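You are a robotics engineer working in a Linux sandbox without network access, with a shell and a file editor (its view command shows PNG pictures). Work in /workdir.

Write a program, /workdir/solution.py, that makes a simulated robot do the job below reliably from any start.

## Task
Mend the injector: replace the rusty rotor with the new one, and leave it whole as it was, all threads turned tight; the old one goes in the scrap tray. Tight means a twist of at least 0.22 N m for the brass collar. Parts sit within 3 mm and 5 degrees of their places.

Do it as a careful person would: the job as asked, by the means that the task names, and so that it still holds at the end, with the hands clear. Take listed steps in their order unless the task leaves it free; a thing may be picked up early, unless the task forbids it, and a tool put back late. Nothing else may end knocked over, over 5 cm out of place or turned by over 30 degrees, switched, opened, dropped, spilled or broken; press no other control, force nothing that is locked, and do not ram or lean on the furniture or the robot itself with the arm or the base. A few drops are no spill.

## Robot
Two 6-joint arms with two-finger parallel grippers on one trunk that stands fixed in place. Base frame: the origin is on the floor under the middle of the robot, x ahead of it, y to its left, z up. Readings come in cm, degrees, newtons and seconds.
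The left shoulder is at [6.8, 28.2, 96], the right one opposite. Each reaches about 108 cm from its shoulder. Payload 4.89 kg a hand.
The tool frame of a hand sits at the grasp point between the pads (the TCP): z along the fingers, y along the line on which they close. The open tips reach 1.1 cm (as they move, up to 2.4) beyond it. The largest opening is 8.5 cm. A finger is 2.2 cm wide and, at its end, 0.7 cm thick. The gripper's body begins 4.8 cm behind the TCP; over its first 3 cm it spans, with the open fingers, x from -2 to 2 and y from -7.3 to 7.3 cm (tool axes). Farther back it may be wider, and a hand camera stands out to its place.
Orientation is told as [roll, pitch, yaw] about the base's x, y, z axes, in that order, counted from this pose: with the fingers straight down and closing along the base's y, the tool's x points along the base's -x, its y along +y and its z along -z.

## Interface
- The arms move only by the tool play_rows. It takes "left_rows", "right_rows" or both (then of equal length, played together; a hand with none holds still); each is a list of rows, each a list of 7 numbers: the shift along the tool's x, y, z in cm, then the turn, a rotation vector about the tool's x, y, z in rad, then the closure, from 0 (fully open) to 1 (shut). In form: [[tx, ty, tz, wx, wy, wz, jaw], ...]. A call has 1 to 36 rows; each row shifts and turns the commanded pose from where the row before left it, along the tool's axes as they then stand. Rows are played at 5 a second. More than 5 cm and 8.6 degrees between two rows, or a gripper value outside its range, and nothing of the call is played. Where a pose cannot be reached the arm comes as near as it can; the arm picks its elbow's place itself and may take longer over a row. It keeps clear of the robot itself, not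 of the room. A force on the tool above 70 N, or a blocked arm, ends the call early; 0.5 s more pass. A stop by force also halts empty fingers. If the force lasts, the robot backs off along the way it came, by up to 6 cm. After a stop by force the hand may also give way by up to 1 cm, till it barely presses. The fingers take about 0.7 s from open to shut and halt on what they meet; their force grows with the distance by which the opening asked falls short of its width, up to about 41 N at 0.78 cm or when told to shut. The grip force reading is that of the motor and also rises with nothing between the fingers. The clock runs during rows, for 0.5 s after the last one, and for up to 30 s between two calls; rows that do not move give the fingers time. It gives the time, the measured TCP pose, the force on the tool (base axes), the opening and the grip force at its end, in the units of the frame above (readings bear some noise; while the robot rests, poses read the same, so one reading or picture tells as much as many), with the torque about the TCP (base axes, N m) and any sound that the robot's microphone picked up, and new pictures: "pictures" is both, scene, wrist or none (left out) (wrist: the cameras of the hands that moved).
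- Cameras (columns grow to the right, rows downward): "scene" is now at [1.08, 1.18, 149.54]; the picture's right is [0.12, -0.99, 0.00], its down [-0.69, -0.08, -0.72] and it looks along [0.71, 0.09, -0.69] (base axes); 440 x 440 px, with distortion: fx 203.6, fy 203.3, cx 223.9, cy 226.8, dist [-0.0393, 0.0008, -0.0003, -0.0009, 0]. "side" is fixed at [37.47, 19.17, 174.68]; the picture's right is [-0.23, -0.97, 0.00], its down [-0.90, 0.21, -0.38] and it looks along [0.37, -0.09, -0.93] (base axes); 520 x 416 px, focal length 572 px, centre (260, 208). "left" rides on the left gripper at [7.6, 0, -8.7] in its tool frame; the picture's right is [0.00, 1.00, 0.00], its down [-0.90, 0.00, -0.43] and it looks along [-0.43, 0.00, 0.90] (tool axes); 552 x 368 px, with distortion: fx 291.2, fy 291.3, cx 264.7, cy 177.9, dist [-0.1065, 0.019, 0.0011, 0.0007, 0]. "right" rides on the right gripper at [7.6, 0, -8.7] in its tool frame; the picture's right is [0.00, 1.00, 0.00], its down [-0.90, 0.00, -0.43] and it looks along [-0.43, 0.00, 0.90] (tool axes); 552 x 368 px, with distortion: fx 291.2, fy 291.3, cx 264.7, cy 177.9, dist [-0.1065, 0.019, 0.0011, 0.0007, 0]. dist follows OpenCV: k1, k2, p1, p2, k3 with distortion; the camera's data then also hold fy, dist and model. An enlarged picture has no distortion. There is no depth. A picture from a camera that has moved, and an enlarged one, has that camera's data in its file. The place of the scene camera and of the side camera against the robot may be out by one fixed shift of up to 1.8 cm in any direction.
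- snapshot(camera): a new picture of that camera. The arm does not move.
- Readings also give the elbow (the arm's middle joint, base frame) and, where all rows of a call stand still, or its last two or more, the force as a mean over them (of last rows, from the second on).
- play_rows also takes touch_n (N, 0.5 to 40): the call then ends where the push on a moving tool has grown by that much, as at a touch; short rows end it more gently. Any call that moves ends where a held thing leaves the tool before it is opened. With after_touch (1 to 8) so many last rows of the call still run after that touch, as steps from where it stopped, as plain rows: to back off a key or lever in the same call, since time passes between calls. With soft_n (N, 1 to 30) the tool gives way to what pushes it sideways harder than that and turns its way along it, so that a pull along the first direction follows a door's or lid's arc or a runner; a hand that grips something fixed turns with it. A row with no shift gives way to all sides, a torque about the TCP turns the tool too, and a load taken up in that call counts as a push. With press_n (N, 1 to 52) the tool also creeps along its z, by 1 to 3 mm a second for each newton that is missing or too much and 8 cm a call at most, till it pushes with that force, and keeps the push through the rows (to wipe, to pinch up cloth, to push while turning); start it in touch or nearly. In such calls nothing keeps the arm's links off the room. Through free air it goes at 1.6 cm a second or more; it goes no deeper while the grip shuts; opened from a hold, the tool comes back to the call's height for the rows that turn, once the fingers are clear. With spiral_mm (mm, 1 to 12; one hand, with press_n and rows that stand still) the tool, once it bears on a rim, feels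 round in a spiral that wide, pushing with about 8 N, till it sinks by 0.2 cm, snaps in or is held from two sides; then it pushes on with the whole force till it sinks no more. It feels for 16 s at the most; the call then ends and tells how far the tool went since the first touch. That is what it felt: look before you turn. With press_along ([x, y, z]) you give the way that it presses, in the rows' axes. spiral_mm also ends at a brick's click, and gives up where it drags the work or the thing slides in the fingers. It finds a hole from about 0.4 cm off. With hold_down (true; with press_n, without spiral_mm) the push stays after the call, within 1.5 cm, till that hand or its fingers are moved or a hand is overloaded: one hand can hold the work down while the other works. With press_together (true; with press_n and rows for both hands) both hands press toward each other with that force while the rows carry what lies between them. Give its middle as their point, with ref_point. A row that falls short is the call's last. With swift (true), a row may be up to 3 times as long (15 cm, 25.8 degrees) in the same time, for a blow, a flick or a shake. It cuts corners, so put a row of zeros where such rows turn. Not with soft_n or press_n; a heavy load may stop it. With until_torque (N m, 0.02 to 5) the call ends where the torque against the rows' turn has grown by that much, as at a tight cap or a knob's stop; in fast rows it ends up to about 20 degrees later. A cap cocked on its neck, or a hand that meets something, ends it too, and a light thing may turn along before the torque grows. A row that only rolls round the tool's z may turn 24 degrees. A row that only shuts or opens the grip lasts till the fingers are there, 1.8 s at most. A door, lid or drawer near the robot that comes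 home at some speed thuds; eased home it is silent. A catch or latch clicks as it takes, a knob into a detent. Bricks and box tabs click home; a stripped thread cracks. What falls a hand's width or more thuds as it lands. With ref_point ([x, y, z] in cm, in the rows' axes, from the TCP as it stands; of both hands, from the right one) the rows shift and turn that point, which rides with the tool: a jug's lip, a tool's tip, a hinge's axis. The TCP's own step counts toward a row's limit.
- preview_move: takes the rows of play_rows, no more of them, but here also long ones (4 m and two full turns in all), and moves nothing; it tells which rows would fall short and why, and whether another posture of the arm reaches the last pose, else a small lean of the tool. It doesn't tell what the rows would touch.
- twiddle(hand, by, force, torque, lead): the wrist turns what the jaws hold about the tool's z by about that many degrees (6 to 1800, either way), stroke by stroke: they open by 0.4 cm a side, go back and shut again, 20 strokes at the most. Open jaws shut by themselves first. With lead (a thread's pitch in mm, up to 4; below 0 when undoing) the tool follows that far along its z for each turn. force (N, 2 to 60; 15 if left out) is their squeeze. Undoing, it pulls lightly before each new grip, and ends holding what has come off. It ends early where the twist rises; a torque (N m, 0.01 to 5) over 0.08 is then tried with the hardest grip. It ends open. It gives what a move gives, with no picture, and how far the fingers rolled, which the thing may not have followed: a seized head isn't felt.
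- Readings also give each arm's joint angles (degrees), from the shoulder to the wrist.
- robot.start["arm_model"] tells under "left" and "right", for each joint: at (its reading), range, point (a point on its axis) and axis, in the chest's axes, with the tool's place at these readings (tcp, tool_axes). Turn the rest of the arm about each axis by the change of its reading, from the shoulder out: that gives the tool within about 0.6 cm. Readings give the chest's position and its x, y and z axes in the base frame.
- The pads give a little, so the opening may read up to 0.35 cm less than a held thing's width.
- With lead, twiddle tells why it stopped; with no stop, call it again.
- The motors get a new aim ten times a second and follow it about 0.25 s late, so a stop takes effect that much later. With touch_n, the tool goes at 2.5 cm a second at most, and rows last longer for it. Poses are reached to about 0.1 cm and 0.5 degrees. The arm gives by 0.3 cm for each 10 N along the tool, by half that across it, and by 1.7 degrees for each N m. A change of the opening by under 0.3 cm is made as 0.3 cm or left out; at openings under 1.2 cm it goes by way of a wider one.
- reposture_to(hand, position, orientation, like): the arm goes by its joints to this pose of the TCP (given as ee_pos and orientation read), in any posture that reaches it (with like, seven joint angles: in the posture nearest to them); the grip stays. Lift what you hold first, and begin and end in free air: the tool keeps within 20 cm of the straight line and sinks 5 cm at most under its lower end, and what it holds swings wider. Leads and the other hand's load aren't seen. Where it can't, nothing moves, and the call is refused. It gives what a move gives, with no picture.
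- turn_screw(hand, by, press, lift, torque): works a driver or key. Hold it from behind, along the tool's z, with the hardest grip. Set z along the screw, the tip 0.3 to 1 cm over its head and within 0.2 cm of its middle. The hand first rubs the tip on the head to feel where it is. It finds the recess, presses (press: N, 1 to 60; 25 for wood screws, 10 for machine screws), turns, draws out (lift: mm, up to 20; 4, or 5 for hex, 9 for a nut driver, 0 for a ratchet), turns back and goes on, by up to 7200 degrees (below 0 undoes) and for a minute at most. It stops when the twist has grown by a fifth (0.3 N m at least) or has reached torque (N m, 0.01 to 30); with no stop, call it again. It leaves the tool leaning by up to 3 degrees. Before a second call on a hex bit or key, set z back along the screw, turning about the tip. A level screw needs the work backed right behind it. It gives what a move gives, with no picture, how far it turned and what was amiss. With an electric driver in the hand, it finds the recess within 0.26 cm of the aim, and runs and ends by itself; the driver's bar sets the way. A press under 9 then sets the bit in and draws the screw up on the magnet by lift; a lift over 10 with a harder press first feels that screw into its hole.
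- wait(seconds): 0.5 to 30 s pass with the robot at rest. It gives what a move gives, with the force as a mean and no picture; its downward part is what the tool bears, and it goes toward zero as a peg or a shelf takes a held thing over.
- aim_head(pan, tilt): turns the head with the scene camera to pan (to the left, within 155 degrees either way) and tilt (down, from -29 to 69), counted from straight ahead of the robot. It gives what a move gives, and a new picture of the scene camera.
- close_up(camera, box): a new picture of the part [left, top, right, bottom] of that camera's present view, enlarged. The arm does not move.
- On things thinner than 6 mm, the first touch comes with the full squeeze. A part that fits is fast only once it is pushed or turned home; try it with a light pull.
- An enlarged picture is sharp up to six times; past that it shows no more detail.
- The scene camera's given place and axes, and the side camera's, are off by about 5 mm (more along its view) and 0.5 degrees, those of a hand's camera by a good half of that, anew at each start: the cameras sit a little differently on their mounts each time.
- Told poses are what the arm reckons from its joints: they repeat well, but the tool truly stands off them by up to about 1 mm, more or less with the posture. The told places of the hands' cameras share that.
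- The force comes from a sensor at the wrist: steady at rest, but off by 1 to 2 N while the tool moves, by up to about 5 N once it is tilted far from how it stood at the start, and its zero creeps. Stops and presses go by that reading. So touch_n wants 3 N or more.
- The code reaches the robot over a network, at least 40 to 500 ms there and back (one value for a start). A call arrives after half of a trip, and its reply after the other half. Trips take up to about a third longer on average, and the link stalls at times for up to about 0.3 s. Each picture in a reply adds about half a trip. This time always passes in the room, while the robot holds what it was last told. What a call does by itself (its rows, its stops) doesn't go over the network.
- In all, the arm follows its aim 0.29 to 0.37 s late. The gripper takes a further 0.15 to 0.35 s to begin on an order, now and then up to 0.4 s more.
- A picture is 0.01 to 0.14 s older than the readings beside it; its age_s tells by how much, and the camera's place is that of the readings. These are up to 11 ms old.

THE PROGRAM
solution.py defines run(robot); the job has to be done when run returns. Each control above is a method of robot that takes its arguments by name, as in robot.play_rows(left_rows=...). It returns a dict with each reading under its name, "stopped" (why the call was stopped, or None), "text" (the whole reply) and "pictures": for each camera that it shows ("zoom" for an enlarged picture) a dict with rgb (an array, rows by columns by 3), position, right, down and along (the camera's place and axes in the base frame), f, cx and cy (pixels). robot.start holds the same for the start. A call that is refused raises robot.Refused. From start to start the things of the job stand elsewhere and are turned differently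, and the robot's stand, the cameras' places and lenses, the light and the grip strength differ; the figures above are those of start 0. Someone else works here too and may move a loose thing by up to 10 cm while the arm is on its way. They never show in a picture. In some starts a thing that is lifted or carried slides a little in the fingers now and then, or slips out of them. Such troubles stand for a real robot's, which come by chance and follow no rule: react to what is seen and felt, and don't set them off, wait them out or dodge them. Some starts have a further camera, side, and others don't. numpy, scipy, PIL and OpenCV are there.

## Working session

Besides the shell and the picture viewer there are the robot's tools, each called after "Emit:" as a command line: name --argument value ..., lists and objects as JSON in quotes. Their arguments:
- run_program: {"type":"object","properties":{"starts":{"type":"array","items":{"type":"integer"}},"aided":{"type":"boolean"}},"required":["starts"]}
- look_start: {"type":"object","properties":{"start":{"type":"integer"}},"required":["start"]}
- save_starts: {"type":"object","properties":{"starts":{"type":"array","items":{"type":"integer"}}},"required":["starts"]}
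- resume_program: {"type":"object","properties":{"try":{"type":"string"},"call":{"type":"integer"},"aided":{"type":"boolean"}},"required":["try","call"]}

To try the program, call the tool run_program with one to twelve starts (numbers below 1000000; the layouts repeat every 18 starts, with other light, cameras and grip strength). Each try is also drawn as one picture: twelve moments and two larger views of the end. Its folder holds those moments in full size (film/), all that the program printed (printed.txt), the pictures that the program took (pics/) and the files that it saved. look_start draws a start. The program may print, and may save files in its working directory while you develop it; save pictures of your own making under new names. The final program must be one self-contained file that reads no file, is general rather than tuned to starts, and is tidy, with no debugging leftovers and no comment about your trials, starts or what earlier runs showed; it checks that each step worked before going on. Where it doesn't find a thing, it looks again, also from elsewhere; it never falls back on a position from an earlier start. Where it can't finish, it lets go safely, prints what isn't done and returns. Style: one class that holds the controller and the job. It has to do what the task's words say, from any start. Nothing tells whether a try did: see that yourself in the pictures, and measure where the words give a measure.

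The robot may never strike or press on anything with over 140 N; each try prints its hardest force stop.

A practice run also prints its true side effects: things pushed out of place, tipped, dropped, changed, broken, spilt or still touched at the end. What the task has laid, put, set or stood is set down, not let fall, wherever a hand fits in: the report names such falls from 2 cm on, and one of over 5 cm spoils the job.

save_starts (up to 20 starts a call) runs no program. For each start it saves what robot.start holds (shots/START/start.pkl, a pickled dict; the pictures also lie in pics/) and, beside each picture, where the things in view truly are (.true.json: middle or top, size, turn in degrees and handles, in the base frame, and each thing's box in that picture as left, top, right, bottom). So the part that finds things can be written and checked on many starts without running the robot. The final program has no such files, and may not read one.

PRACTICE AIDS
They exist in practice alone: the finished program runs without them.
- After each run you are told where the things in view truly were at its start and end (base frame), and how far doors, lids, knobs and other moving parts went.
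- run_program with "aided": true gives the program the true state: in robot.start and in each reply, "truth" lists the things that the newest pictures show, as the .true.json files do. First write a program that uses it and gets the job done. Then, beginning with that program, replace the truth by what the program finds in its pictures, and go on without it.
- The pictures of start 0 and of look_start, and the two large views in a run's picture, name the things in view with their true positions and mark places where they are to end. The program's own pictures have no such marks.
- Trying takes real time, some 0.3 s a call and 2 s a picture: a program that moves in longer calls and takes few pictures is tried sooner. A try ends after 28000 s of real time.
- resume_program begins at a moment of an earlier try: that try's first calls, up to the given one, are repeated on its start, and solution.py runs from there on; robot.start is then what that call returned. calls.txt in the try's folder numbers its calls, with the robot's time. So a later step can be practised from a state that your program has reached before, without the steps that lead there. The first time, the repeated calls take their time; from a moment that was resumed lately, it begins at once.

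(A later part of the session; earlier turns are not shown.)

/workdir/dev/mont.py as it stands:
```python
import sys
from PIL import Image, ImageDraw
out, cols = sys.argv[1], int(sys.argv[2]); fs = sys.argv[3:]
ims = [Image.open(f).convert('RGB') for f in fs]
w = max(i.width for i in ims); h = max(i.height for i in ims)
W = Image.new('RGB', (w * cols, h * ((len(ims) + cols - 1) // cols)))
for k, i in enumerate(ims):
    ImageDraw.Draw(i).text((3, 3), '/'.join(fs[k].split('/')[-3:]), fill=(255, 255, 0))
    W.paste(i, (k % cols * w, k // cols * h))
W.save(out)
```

```bash
cd /workdir && cat > dev/l.sh <<'E'
#!/bin/bash
# l.sh rundir from-regex [nlines]
sed 's/the force on the tool changed by as much as was asked; the c/TOUCH/; s/brass //g; s/injector //g; s/, / /g' $1/log.txt | grep -v best_match | awk -v p="$2" -v n="${3:-60}" '$0~p{f=1} f&&c<n{print;c++}' | cut -c1-${4:-230}
E
chmod +x dev/l.sh; dev/l.sh runs/015_start0 'draw_old' 62
```

```text
127 open<draw_old_rotor<scrap_old_rotor t 179.2 [61.41 9.94 86.46] [0.2 0.1 0.0] F [-0.6 -0.3 0.1] T [0.03 -0.09 0.02] w 4.49 gf 0.0 q 33.0  
128 move<draw_old_rotor<scrap_old_rotor t 183.3 [68.36 3.82 89.87] [0.1 -70.0 4.9] F [-1.2 0.9 -1.3] T [0.0 -0.21 -0.15] w 4.49 gf 0.0 q 11.1  
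129 rest<draw_old_rotor<scrap_old_rotor t 184.2 [68.36 3.8 89.85] [0.1 -69.9 5.0] F [-1.2 0.7 -1.3] T [0.01 -0.21 -0.11] w 4.49 gf 0.0 q 11.1  
130 move<draw_old_rotor<scrap_old_rotor t 187.2 [73.1 4.21 88.08] [0.0 -69.9 5.0] F [-2.0 0.7 -1.9] T [0.02 -0.33 -0.13] w 4.49 gf 0.1 q 10.2  
131 open<grasp<draw_old_rotor<scrap_old_rotor t 188.7 [73.09 4.21 88.08] [0.2 -69.9 4.9] F [-2.1 0.7 -1.8] T [0.03 -0.33 -0.13] w 1.77 gf 40.7 q 10.2  
132 move<draw_old_rotor<scrap_old_rotor t 190.2 [73.13 4.21 89.57] [0.0 -69.9 5.0] F [-0.9 0.7 -4.4] T [0.0 -0.34 -0.14] w 1.77 gf 40.6 q 10.2  
133 move<draw_old_rotor<scrap_old_rotor t 192.4 [73.13 4.24 99.25] [0.1 -69.9 5.0] F [-1.8 0.4 -4.3] T [0.02 -0.36 -0.11] w 1.77 gf 40.3 q 10.2  
134 reachable<way_to_tray<scrap_old_rotor PREVIEW right hand would fall short: row 6 7 8 9 10 11 (row 6: joint 3 at its end (1 is at the shoulder); short by 2.1 cm and 12.0 degrees; no clear posture reaches the last pose from here
136 move<scrap_old_rotor t 199.4 [69.66 18.53 89.33] [0.2 19.9 -124.0] F [0.3 -0.7 -2.7] T [0.01 0.08 0.02] w 1.77 gf 40.7 q 157.9  
137 rest<snap<scrap_old_rotor t 200.4 [69.64 18.53 89.3] [0.2 19.8 -124.0] F [0.4 -0.6 -2.3] T [0.01 0.12 0.04] w 1.77 gf 40.9 q 158.0  
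138 snap<scrap_old_rotor snapshot | new rotor [64.0 -6.7 79.6] y-135.0 t0 | outlet [61.4 9.9 76.8] y-135.0 t0 | collar [61.3 9.9 75.1] y134.0 t0 | rusty rotor [72.8 23.0 88.3] y146.0 t90 | scrap tray [72.8 23.3 75.7] y-133.0 t0
   = best_box (array([73.05 23.79 76.32]) 48 0.5023089647293091) 
   = spot_tray None 
139 move<scrap_old_rotor t 202.0 [67.59 18.47 95.25] [0.2 19.8 -124.1] F [0.2 -0.2 -2.7] T [-0.03 0.08 -0.01] w 1.77 gf 40.3 q 158.7  
140 rest<snap<scrap_old_rotor t 202.9 [67.59 18.48 95.27] [0.2 19.8 -124.0] F [0.2 -0.3 -2.8] T [-0.02 0.06 0.0] w 1.77 gf 41.3 q 158.7  
141 snap<scrap_old_rotor snapshot | new rotor [64.0 -6.7 79.6] y-135.0 t0 | outlet [61.4 9.9 76.8] y-135.0 t0 | collar [61.3 9.9 75.1] y134.0 t0 | rusty rotor [70.8 23.0 94.1] y142.0 t87 | scrap tray [72.8 23.3 75.7] y-133.0 t0
   = best_box (array([73.05 23.49 76.32]) 48 0.49328723549842834) 
   = spot_tray None 
142 move<scrap_old_rotor t 204.5 [65.65 18.5 101.35] [-0.2 20.0 -124.1] F [0.3 -0.2 -3.1] T [-0.02 0.06 0.01] w 1.77 gf 41.0 q 159.5  
143 rest<snap<scrap_old_rotor t 205.4 [65.66 18.49 101.32] [-0.2 20.0 -124.2] F [0.2 -0.4 -2.8] T [0.02 0.06 0.01] w 1.77 gf 41.1 q 159.5  
144 snap<scrap_old_rotor snapshot | new rotor [64.0 -6.7 79.6] y-135.0 t0 | outlet [61.4 9.9 76.8] y-135.0 t0 | collar [61.3 9.9 75.1] y134.0 t0 | rusty rotor [68.9 23.0 100.2] y142.0 t87 | scrap tray [72.8 23.3 75.7] y-133.0 t0
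   = best_box (array([74.25 22.59 76.32]) 39 0.6152839064598083) 
   = spot_tray (array([74.25 22.59 73.87]) 39) 
145 reachable<way_to_tray<scrap_old_rotor PREVIEW right hand would fall short: row 4 5 6 7 8 9 10 11 12 (row 4: joint 3 at its end (1 is at the shoulder); short by 1.7 cm and 9.0 degrees; no clear posture reaches the last pose fro
146 reachable<way_to_tray<scrap_old_rotor PREVIEW right hand would fall short: row 5 6 7 8 9 10 11 12 13 (row 5: joint 3 at its end (1 is at the shoulder); short by 2.1 cm and 12.0 degrees; no clear posture reaches the last pose f
147 reachable<way_to_tray<scrap_old_rotor PREVIEW right hand would fall short: row 4 5 6 7 8 9 10 11 12 (row 4: joint 3 at its end (1 is at the shoulder); short by 1.5 cm and 8.0 degrees; no clear posture reaches the last pose fro
148 reachable<way_to_tray<scrap_old_rotor PREVIEW right hand would fall short: row 5 6 7 8 9 10 11 12 13 (row 5: joint 3 at its end (1 is at the shoulder); short by 2.2 cm and 14.0 degrees; no clear posture reaches the last pose f
149 reachable<way_to_tray<scrap_old_rotor PREVIEW right hand would fall short: row 4 5 6 7 8 9 10 11 12 (row 4: joint 3 at its end (1 is at the shoulder); short by 1.1 cm and 6.0 degrees; no clear posture reaches the last pose fro
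151 move<scrap_old_rotor t 208.4 [71.35 17.75 89.36] [-0.2 20.1 -121.1] F [-0.4 -0.4 -2.4] T [-0.02 -0.01 0.01] w 1.77 gf 40.9 q 153.7  
152 rest<snap<scrap_old_rotor t 209.4 [71.33 17.78 89.38] [-0.2 19.9 -121.1] F [-0.2 -0.5 -2.5] T [-0.02 0.02 0.01] w 1.77 gf 41.3 q 153.7  
153 snap<scrap_old_rotor snapshot | new rotor [64.0 -6.7 79.6] y-135.0 t0 | outlet [61.4 9.9 76.8] y-135.0 t0 | collar [61.3 9.9 75.1] y134.0 t0 | rusty rotor [74.3 22.4 88.2] y145.0 t87 | scrap tray [72.8 23.3 75.7] y-133.0 t0
   = best_box (array([73.05 23.79 76.32]) 48 0.5188270211219788) 
   = spot_tray None 
PRINT lay the rusty rotor in the scrap tray: the scrap tray is not in sight
154 move<back_off t 217.0 [73.14 4.19 99.31] [-0.5 -69.8 5.7] F [-1.6 1.1 -3.5] T [-0.01 -0.23 -0.19] w 1.77 gf 41.1 q 9.9  
155 move<lower<back_off t 219.4 [73.15 4.18 97.12] [-0.3 -70.4 5.5] F [-1.1 1.2 -1.1] T [0.04 -0.31 -0.16] w 1.77 gf 41.0 q 9.7 stopped in row 9 (right hand): the force on the tool changed 
   = lower 97.12 
156 open<let_go<back_off t 220.7 [73.15 4.18 97.12] [-0.4 -70.1 5.5] F [-1.1 0.9 -1.4] T [0.0 -0.21 -0.13] w 3.75 gf 0.0 q 9.8  heard: thud thud
157 move<back_off t 221.6 [73.17 4.18 99.24] [-0.4 -70.0 6.0] F [-1.3 0.8 -1.6] T [0.02 -0.26 -0.14] w 3.75 gf 0.0 q 9.6  
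158 move<back_off t 224.5 [64.27 4.33 103.37] [0.1 0.3 0.2] F [0.5 -0.5 0.0] T [0.06 0.07 0.02] w 3.75 gf 0.1 q 27.9  heard: thud
159 open<back_off t 226.0 [64.29 4.32 103.34] [0.1 0.4 0.2] F [0.3 -0.4 -0.5] T [0.05 0.05 0.01] w 8.51 gf 0.0 q 27.9  
161 open<draw_old_rotor<scrap_old_rotor t 227.6 [64.29 4.32 103.34] [0.0 0.4 0.2] F [0.1 -0.5 -0.3] T [0.05 0.01 0.01] w 4.53 gf 0.1 q 27.9  
162 move<draw_old_rotor<scrap_old_rotor t 231.3 [68.35 3.75 89.82] [-0.6 -69.7 5.6] F [-1.7 1.0 -1.6] T [0.0 -0.26 -0.16] w 4.53 gf 0.0 q 10.9  
163 rest<draw_old_rotor<scrap_old_rotor t 232.3 [68.36 3.74 89.81] [-0.6 -69.7 5.7] F [-1.8 1.2 -1.3] T [-0.01 -0.24 -0.18] w 4.53 gf 0.2 q 11.0  
164 move<draw_old_rotor<scrap_old_rotor t 235.2 [73.13 4.21 88.2] [0.3 -70.1 4.6] F [-0.7 0.8 -1.9] T [0.03 -0.27 -0.13] w 4.53 gf 0.0 q 10.2  
165 open<grasp<draw_old_rotor<scrap_old_rotor t 237.4 [73.12 4.22 88.2] [0.3 -70.1 4.6] F [-1.1 0.8 -1.7] T [0.01 -0.25 -0.13] w 0.0 gf 22.7 q 10.2  
PRINT lay the rusty rotor in the scrap tray: the fingers did not close on the rusty rotor
166 open<let_go<back_off t 238.7 [73.12 4.22 88.2] [0.3 -70.1 4.6] F [-1.0 0.9 -1.8] T [0.01 -0.26 -0.14] w 2.0 gf 0.0 q 10.2  
167 move<back_off t 240.7 [73.19 4.26 99.31] [0.3 -70.0 4.2] F [-1.6 0.1 -2.0] T [0.03 -0.31 -0.07] w 2.0 gf 0.1 q 10.5  
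168 move<back_off t 243.7 [64.31 4.28 103.25] [0.1 0.1 0.1] F [0.9 0.4 -0.1] T [-0.06 0.13 0.01] w 2.0 gf 0.0 q 27.9  
169 open<back_off t 245.8 [64.33 4.28 103.27] [0.1 0.2 0.1] F [1.1 0.3 -0.1] T [-0.03 0.18 0.01] w 8.51 gf 0.0 q 27.9  
171 open<draw_old_rotor<scrap_old_rotor t 247.4 [64.33 4.28 103.27] [0.1 0.2 0.1] F [1.2 0.3 -0.2] T [-0.04 0.18 0.01] w 4.53 gf 0.0 q 27.9  
172 move<draw_old_rotor<scrap_old_rotor t 251.1 [68.49 3.74 89.79] [0.7 -70.0 4.4] F [-1.1 0.4 -1.7] T [0.03 -0.26 -0.08] w 4.53 gf 0.2 q 11.2  
173 rest<draw_old_rotor<scrap_old_rotor t 252.0 [68.5 3.74 89.81] [0.7 -69.9 4.4] F [-1.1 0.4 -1.4] T [0.02 -0.24 -0.09] w 4.53 gf 0.0 q 11.2  
174 move<draw_old_rotor<scrap_old_rotor t 254.7 [73.05 4.21 88.12] [-0.8 -69.9 5.7] F [-0.9 0.8 -1.5] T [0.0 -0.23 -0.16] w 4.53 gf 0.1 q 9.9  
175 open<grasp<draw_old_rotor<scrap_old_rotor t 257.1 [73.05 4.21 88.11] [-0.8 -69.9 5.7] F [-1.0 0.7 -1.5] T [0.02 -0.23 -0.13] w 0.0 gf 32.0 q 9.9  
PRINT lay the rusty rotor in the scrap tray: the fingers did not close on the rusty rotor
176 open<let_go<back_off t 258.4 [73.05 4.21 88.11] [-0.8 -69.9 5.7] F [-0.9 0.7 -1.7] T [0.01 -0.25 -0.14] w 2.0 gf 0.1 q 9.9  
177 move<back_off t 260.2 [73.01 4.2 99.34] [0.6 -69.9 4.9] F [-1.1 0.9 -2.0] T [0.01 -0.31 -0.15] w 2.0 gf 0.1 q 10.1  
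178 move<back_off t 263.1 [64.17 4.26 103.27] [0.2 -0.1 0.1] F [0.4 -0.2 -0.1] T [0.04 0.08 0.0] w 2.0 gf 0.1 q 27.9  
179 open<back_off t 264.8 [64.21 4.25 103.27] [0.2 0.0 0.1] F [0.5 -0.3 0.0] T [0.05 0.09 0.0] w 8.51 gf 0.1 q 27.9  
181 open<draw_old_rotor<scrap_old_rotor t 266.4 [64.21 4.25 103.27] [0.2 0.0 0.1] F [0.3 -0.1 0.0] T [0.03 0.06 -0.01] w 4.53 gf 0.1 q 27.9  
```

```bash
cd /workdir && grep -E '^   =' runs/015_start2/log.txt | grep -v best_match | cut -c1-200; grep -c . runs/015_start2/log.txt; ls runs/015_start0/pics | grep png | tr '\n' ' '
```

```text
   = spot_injector [ 78.2  -20.76  91.06] 
   = fit_tip [ 77.81 -20.56  91.37] [ 0.17 -0.28  0.03 -0.    0.   -0.  ]
   = fit_tip [ 77.81 -20.55  91.38] [ 0.14 -0.28  0.03 -0.    0.   -0.  ]
   = spot_new_rotor [ 67.46 -31.35  85.18] 
   = best_box (array([76.61, -1.35, 76.43]), 48, 0.8384923934936523) 
   = spot_tray (array([76.61, -1.35, 73.98]), 48) 
   = spot_free_bench [ 65.21 -14.25  73.98] 
   = gives_to_pull False 
   = gives_to_pull False 
   = gives_to_pull False 
   = gives_to_pull False 
   = gives_to_pull True 
   = fit_tip [ 77.8  -20.54  91.41] 
   = locate_outlet [ 77.8  -20.54  91.41] 
   = lower 78.55 
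   = fit_tip [ 65.26 -14.37  79.6 ] 
   = locate_outlet [ 65.26 -14.37  79.6 ] 
   = best_box (array([76.61, -1.05, 76.43]), 48, 0.5898680090904236) 
   = spot_tray (array([76.61, -1.05, 73.98]), 48) 
   = lower 77.06 
   = rotor_in_tray True 
   = lower 88.9 
   = lower 90.62 
   = rotor_in_bore True 
   = fit_tip [ 65.24 -14.36  79.64] 
   = locate_outlet [ 65.24 -14.36  79.64] 
   = lower 90.36 
   = fit_tip [ 77.75 -20.56  91.4 ] 
   = locate_outlet [ 77.75 -20.56  91.4 ] 
   = turn_home True 
289
000_left.png 000_right.png 000_scene.png 000_side.png 003_right.png 008_right.png 012_right.png 017_right.png 021_right.png 026_right.png 031_right.png 036_right.png 041_right.png 045_right.png 051_right.png 055_right.png 060_right.png 103_right.png 107_right.png 112_right.png 116_right.png 136_right.png 141_right.png 145_right.png 150_right.png 165_right.png 168_right.png 171_right.png 180_right.png 
```

```bash
cd /workdir && for n in 2 8; do dev/l.sh runs/015_start$n 'tighten' 50 | sed 's/<tighten_collar//' | cut -c1-175; echo; done; dev/l.sh runs/015_start5 'lower<scrap' 3;  python3 dev/mont.py /tmp/m.png 3 runs/015_start0/pics/{136,141,145,051,055,060}_right.png
```

```text
228 open<reach_for_collar t 417.1 [77.79 -20.61 98.36] [0.0 0.1 -0.4] F [0.2 -0.7 -0.1] T [0.07 0.03 0.03] w 6.93 gf 0.1 q 6.7  
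229 move<travel<reach_for_collar t 422.7 [77.77 -20.63 92.36] [0.2 0.1 141.3] F [-0.5 -1.2 0.5] T [0.15 -0.07 0.03] w 6.93 gf 0.0 q -135.0  
230 rest<reach_for_collar t 423.9 [77.75 -20.63 92.35] [0.2 0.1 141.3] F [-0.4 -1.1 0.8] T [0.13 -0.04 0.03] w 6.86 gf 0.1 q -134.9  
231 move<reach_for_collar t 426.9 [77.75 -20.55 87.59] [0.2 0.1 141.3] F [0.0 -1.4 1.5] T [0.17 0.0 0.02] w 6.86 gf 0.1 q -134.9  
232 open<grasp t 429.4 [77.77 -20.5 87.6] [-0.3 0.0 141.3] F [-0.4 -1.6 0.8] T [0.39 -0.09 0.02] w 5.61 gf 29.9 q -135.0  
233 spin t 435.4 [77.77 -20.49 87.45] [-0.2 0.0 -128.9] F [-0.3 -0.3 4.3] T [0.04 -0.01 0.05] w 5.61 gf 29.3 q 135.2  
234 open t 437.0 [77.77 -20.49 87.35] [-0.2 0.0 -129.0] F [-0.1 -1.2 1.7] T [0.15 0.0 0.02] w 6.96 gf 0.0 q 135.3  
235 spin t 440.4 [77.76 -20.5 87.35] [0.0 0.0 141.1] F [0.1 -0.5 1.4] T [0.03 -0.01 0.03] w 6.96 gf 0.2 q -134.8  
236 open<grasp t 443.0 [77.78 -20.47 87.37] [-0.1 0.0 141.1] F [-0.2 -0.5 1.5] T [0.03 -0.07 0.03] w 5.48 gf 30.2 q -134.8  
237 spin t 447.4 [77.78 -20.5 87.21] [-0.1 0.0 -128.6] F [-0.2 -1.3 1.1] T [0.14 -0.04 0.06] w 5.48 gf 30.3 q 134.9  
238 open t 449.1 [77.78 -20.5 87.21] [-0.1 0.0 -128.6] F [0.0 -1.2 1.1] T [0.16 -0.02 0.02] w 6.93 gf 0.0 q 135.0  
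239 spin t 452.5 [77.78 -20.5 87.2] [0.1 -0.1 141.5] F [0.3 -1.4 0.7] T [0.19 0.03 0.01] w 6.93 gf 0.0 q -135.1  
240 open<grasp t 454.8 [77.78 -20.5 87.2] [0.0 -0.1 141.4] F [0.4 -1.1 0.8] T [0.15 0.03 0.03] w 5.61 gf 29.6 q -135.1  
241 spin t 460.6 [77.78 -20.5 87.04] [0.1 -0.1 -128.7] F [-0.1 0.1 1.3] T [-0.02 -0.03 0.07] w 5.61 gf 29.7 q 135.1  
242 open t 462.2 [77.78 -20.5 87.04] [0.0 -0.1 -128.7] F [-0.2 -0.2 1.2] T [0.02 -0.05 0.02] w 6.96 gf 0.1 q 135.1  
243 spin t 465.6 [77.77 -20.55 87.03] [-0.1 0.0 141.2] F [-0.4 -1.2 1.6] T [0.16 -0.05 0.03] w 6.96 gf 0.1 q -134.8  
244 open<grasp t 468.1 [77.8 -20.52 87.03] [-0.1 -0.1 141.2] F [-0.7 -1.0 0.6] T [0.12 -0.11 0.0] w 5.48 gf 29.4 q -134.8  
245 spin t 473.7 [77.78 -20.47 86.91] [-0.2 -0.1 -109.3] F [-0.1 -0.3 1.4] T [0.1 -0.05 -0.16] w 5.48 gf 29.6 q 115.7 stopped in row 17 (right hand): the torque grew by the am
246 open t 475.3 [77.78 -20.47 86.9] [-0.2 -0.1 -108.4] F [-0.3 -1.4 1.4] T [0.17 -0.06 0.03] w 6.93 gf 0.0 q 114.8  
247 spin t 478.5 [77.77 -20.48 86.89] [0.2 0.0 141.7] F [0.4 -1.7 1.4] T [0.23 0.04 0.0] w 6.93 gf 0.0 q -135.2  
248 open<grasp<turn_home t 480.8 [77.77 -20.48 86.9] [0.2 0.0 141.9] F [0.1 -1.0 1.9] T [0.12 0.0 0.02] w 5.54 gf 30.0 q -135.4  
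249 spin<turn_home t 482.2 [77.77 -20.48 86.9] [0.2 0.0 134.3] F [0.6 -1.4 1.0] T [0.18 0.06 0.32] w 5.54 gf 30.0 q -127.9  
250 spin<turn_home t 484.1 [77.77 -20.48 86.89] [0.2 0.0 121.2] F [0.4 -0.4 0.9] T [-0.03 0.03 0.69] w 5.54 gf 29.9 q -114.8  
251 open<turn_home t 485.7 [77.77 -20.48 86.89] [0.2 0.0 119.7] F [0.3 0.5 1.2] T [-0.09 0.03 0.03] w 6.93 gf 0.0 q -113.3  
252 spin<turn_home t 486.9 [77.77 -20.49 86.89] [0.3 0.0 141.8] F [-0.6 -1.9 1.9] T [0.25 -0.1 0.03] w 6.93 gf 0.1 q -135.3  
   = turn_home True 
253 open<let_go<back_off t 488.5 [77.77 -20.49 86.89] [0.3 0.0 141.7] F [-0.4 -2.2 2.2] T [0.29 -0.07 0.02] w 8.51 gf 0.0 q -135.3  
254 move<back_off t 490.5 [77.78 -20.47 99.38] [0.2 0.0 141.7] F [0.3 -1.3 0.6] T [0.16 0.06 0.01] w 8.51 gf 0.1 q -135.3  
255 move<back_off t 495.7 [67.85 -20.68 103.28] [0.1 -0.1 0.6] F [1.0 -1.3 1.5] T [0.16 0.14 0.01] w 8.51 gf 0.1 q 6.6  
256 open<back_off t 497.0 [67.83 -20.67 103.3] [0.1 -0.1 0.6] F [0.7 -1.2 1.3] T [0.15 0.09 0.01] w 8.51 gf 0.0 q 6.5  
PRINT The is mended.

273 open<reach_for_collar t 435.7 [81.35 -2.9 98.42] [0.0 0.2 0.1] F [0.8 -1.6 1.2] T [0.25 0.14 0.03] w 6.93 gf 0.0 q 18.2  
274 move<travel<reach_for_collar t 441.3 [81.35 -2.89 92.24] [0.2 0.3 153.3] F [0.4 -0.7 1.4] T [0.13 0.06 -0.01] w 6.93 gf 0.2 q -134.9  
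275 rest<reach_for_collar t 442.4 [81.35 -2.88 92.26] [0.2 0.3 153.3] F [0.5 -0.7 1.3] T [0.13 0.08 0.0] w 6.93 gf 0.0 q -134.8  
276 move<reach_for_collar t 445.2 [81.36 -2.84 87.61] [-0.2 0.0 153.8] F [0.4 -0.7 0.2] T [0.13 0.07 0.02] w 6.93 gf 0.1 q -135.4  
277 open<grasp t 447.4 [81.35 -2.84 87.63] [-0.1 -0.1 153.8] F [-0.5 -0.8 1.2] T [0.1 -0.07 0.03] w 5.6 gf 26.0 q -135.4  
278 spin t 451.7 [81.32 -2.83 87.44] [-0.1 0.2 -116.6] F [0.1 1.8 3.4] T [0.07 0.09 0.06] w 5.6 gf 25.8 q 134.9  
279 open t 453.2 [81.33 -2.91 87.36] [-0.1 0.2 -116.2] F [0.7 -1.2 0.7] T [0.2 0.12 0.02] w 6.96 gf 0.0 q 134.4  
280 spin t 456.4 [81.33 -2.91 87.39] [-0.1 -0.5 153.8] F [0.6 -0.5 1.5] T [0.08 0.09 0.01] w 6.96 gf 0.0 q -135.6  
281 open<grasp t 458.8 [81.36 -2.87 87.42] [-0.2 -0.4 153.8] F [0.3 -1.2 2.3] T [0.17 0.07 0.01] w 5.48 gf 25.8 q -135.5  
282 spin t 463.0 [81.32 -2.82 87.27] [-0.2 0.2 -116.3] F [-0.1 1.3 0.7] T [0.19 0.09 0.04] w 5.48 gf 24.9 q 134.6  
283 open t 464.7 [81.36 -2.87 87.25] [-0.2 0.2 -116.2] F [1.0 -0.9 0.6] T [0.13 0.15 0.0] w 6.93 gf 0.0 q 134.4  
284 spin t 468.0 [81.35 -2.87 87.22] [0.2 -0.2 153.8] F [0.3 -0.9 1.3] T [0.14 0.04 0.0] w 6.93 gf 0.0 q -135.5  
285 open<grasp t 470.1 [81.37 -2.87 87.23] [0.0 -0.3 153.9] F [-0.1 -1.3 1.1] T [0.16 -0.05 0.01] w 5.6 gf 25.0 q -135.6  
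286 spin t 474.8 [81.35 -2.78 87.1] [0.0 0.2 -116.1] F [-1.0 1.6 1.2] T [0.1 -0.23 0.02] w 5.6 gf 25.8 q 134.5  
287 open t 476.2 [81.34 -2.89 87.09] [-0.4 -0.1 -116.3] F [0.7 -1.4 1.3] T [0.22 0.1 0.01] w 6.96 gf 0.1 q 134.6  
288 spin t 479.5 [81.35 -2.86 87.07] [0.1 -0.2 154.0] F [0.1 -0.7 0.1] T [0.11 0.02 0.02] w 6.96 gf 0.0 q -135.7  
289 open<grasp t 481.8 [81.35 -2.87 87.08] [0.1 -0.1 154.0] F [0.0 -1.2 1.1] T [0.15 0.05 0.0] w 5.48 gf 25.6 q -135.6  
290 spin t 486.1 [81.32 -2.83 86.95] [-0.2 0.4 -100.2] F [-0.4 0.4 0.8] T [0.04 0.04 -0.23] w 5.45 gf 25.3 q 118.4 stopped in row 17 (right hand): the torque grew by the amoun
291 open t 487.5 [81.32 -2.82 86.95] [-0.2 0.4 -99.2] F [0.1 -0.4 0.7] T [0.08 0.03 0.0] w 6.93 gf 0.0 q 117.5  
292 spin t 490.6 [81.3 -2.79 86.95] [-0.2 -0.2 154.6] F [0.6 -1.3 1.2] T [0.2 0.08 0.02] w 6.93 gf 0.0 q -136.3  
293 open<grasp<turn_home t 492.9 [81.29 -2.83 86.97] [-0.2 -0.2 154.7] F [0.2 -1.8 0.6] T [0.25 0.03 0.01] w 5.51 gf 25.4 q -136.4  
294 spin<turn_home t 494.2 [81.29 -2.83 86.96] [-0.2 -0.2 147.4] F [0.2 -0.8 0.4] T [0.1 -0.02 0.33] w 5.51 gf 25.7 q -129.1  
295 spin<turn_home t 495.8 [81.26 -2.76 86.94] [-0.1 -0.2 134.1] F [-1.2 0.2 0.3] T [0.11 0.05 0.65] w 5.57 gf 25.6 q -115.7  
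296 open<turn_home t 497.3 [81.37 -2.78 86.96] [-0.1 -0.2 132.9] F [0.1 -1.1 0.8] T [0.15 0.0 0.0] w 6.93 gf 0.0 q -114.6  
297 spin<turn_home t 498.4 [81.38 -2.77 86.97] [-0.1 -0.2 154.6] F [-0.2 -1.3 0.5] T [0.19 -0.03 0.01] w 6.93 gf 0.0 q -136.3  
   = turn_home True 
298 open<let_go<back_off t 499.8 [81.37 -2.77 86.98] [-0.1 -0.2 154.7] F [-0.2 -1.4 0.4] T [0.2 -0.03 0.01] w 8.53 gf 0.1 q -136.3  
299 move<back_off t 501.7 [81.25 -2.82 99.38] [0.0 0.5 154.7] F [1.2 -1.3 0.6] T [0.19 0.18 0.01] w 8.53 gf 0.0 q -136.2  
300 move<back_off t 507.0 [71.37 -3.04 103.39] [-0.1 -0.2 0.9] F [0.4 -1.4 1.7] T [0.23 0.07 0.01] w 8.53 gf 0.0 q 19.8  
301 open<back_off t 508.0 [71.41 -3.06 103.34] [-0.1 -0.1 1.0] F [0.8 -1.2 0.9] T [0.19 0.12 0.0] w 8.53 gf 0.1 q 19.7  
PRINT The is mended.

215 move<lower<scrap_old_rotor t 383.1 [60.75 6.85 79.42] [0.0 20.0 -126.7] F [-1.2 -0.9 -2.1] T [0.07 -0.09 0.06] w 1.77 gf 31.3 q 156.5 stopped in row 9 (right hand): the force on the tool changed 
   = lower 79.42 
PRINT lay the rusty rotor in the scrap tray: the rusty rotor did not come down in the tray
```

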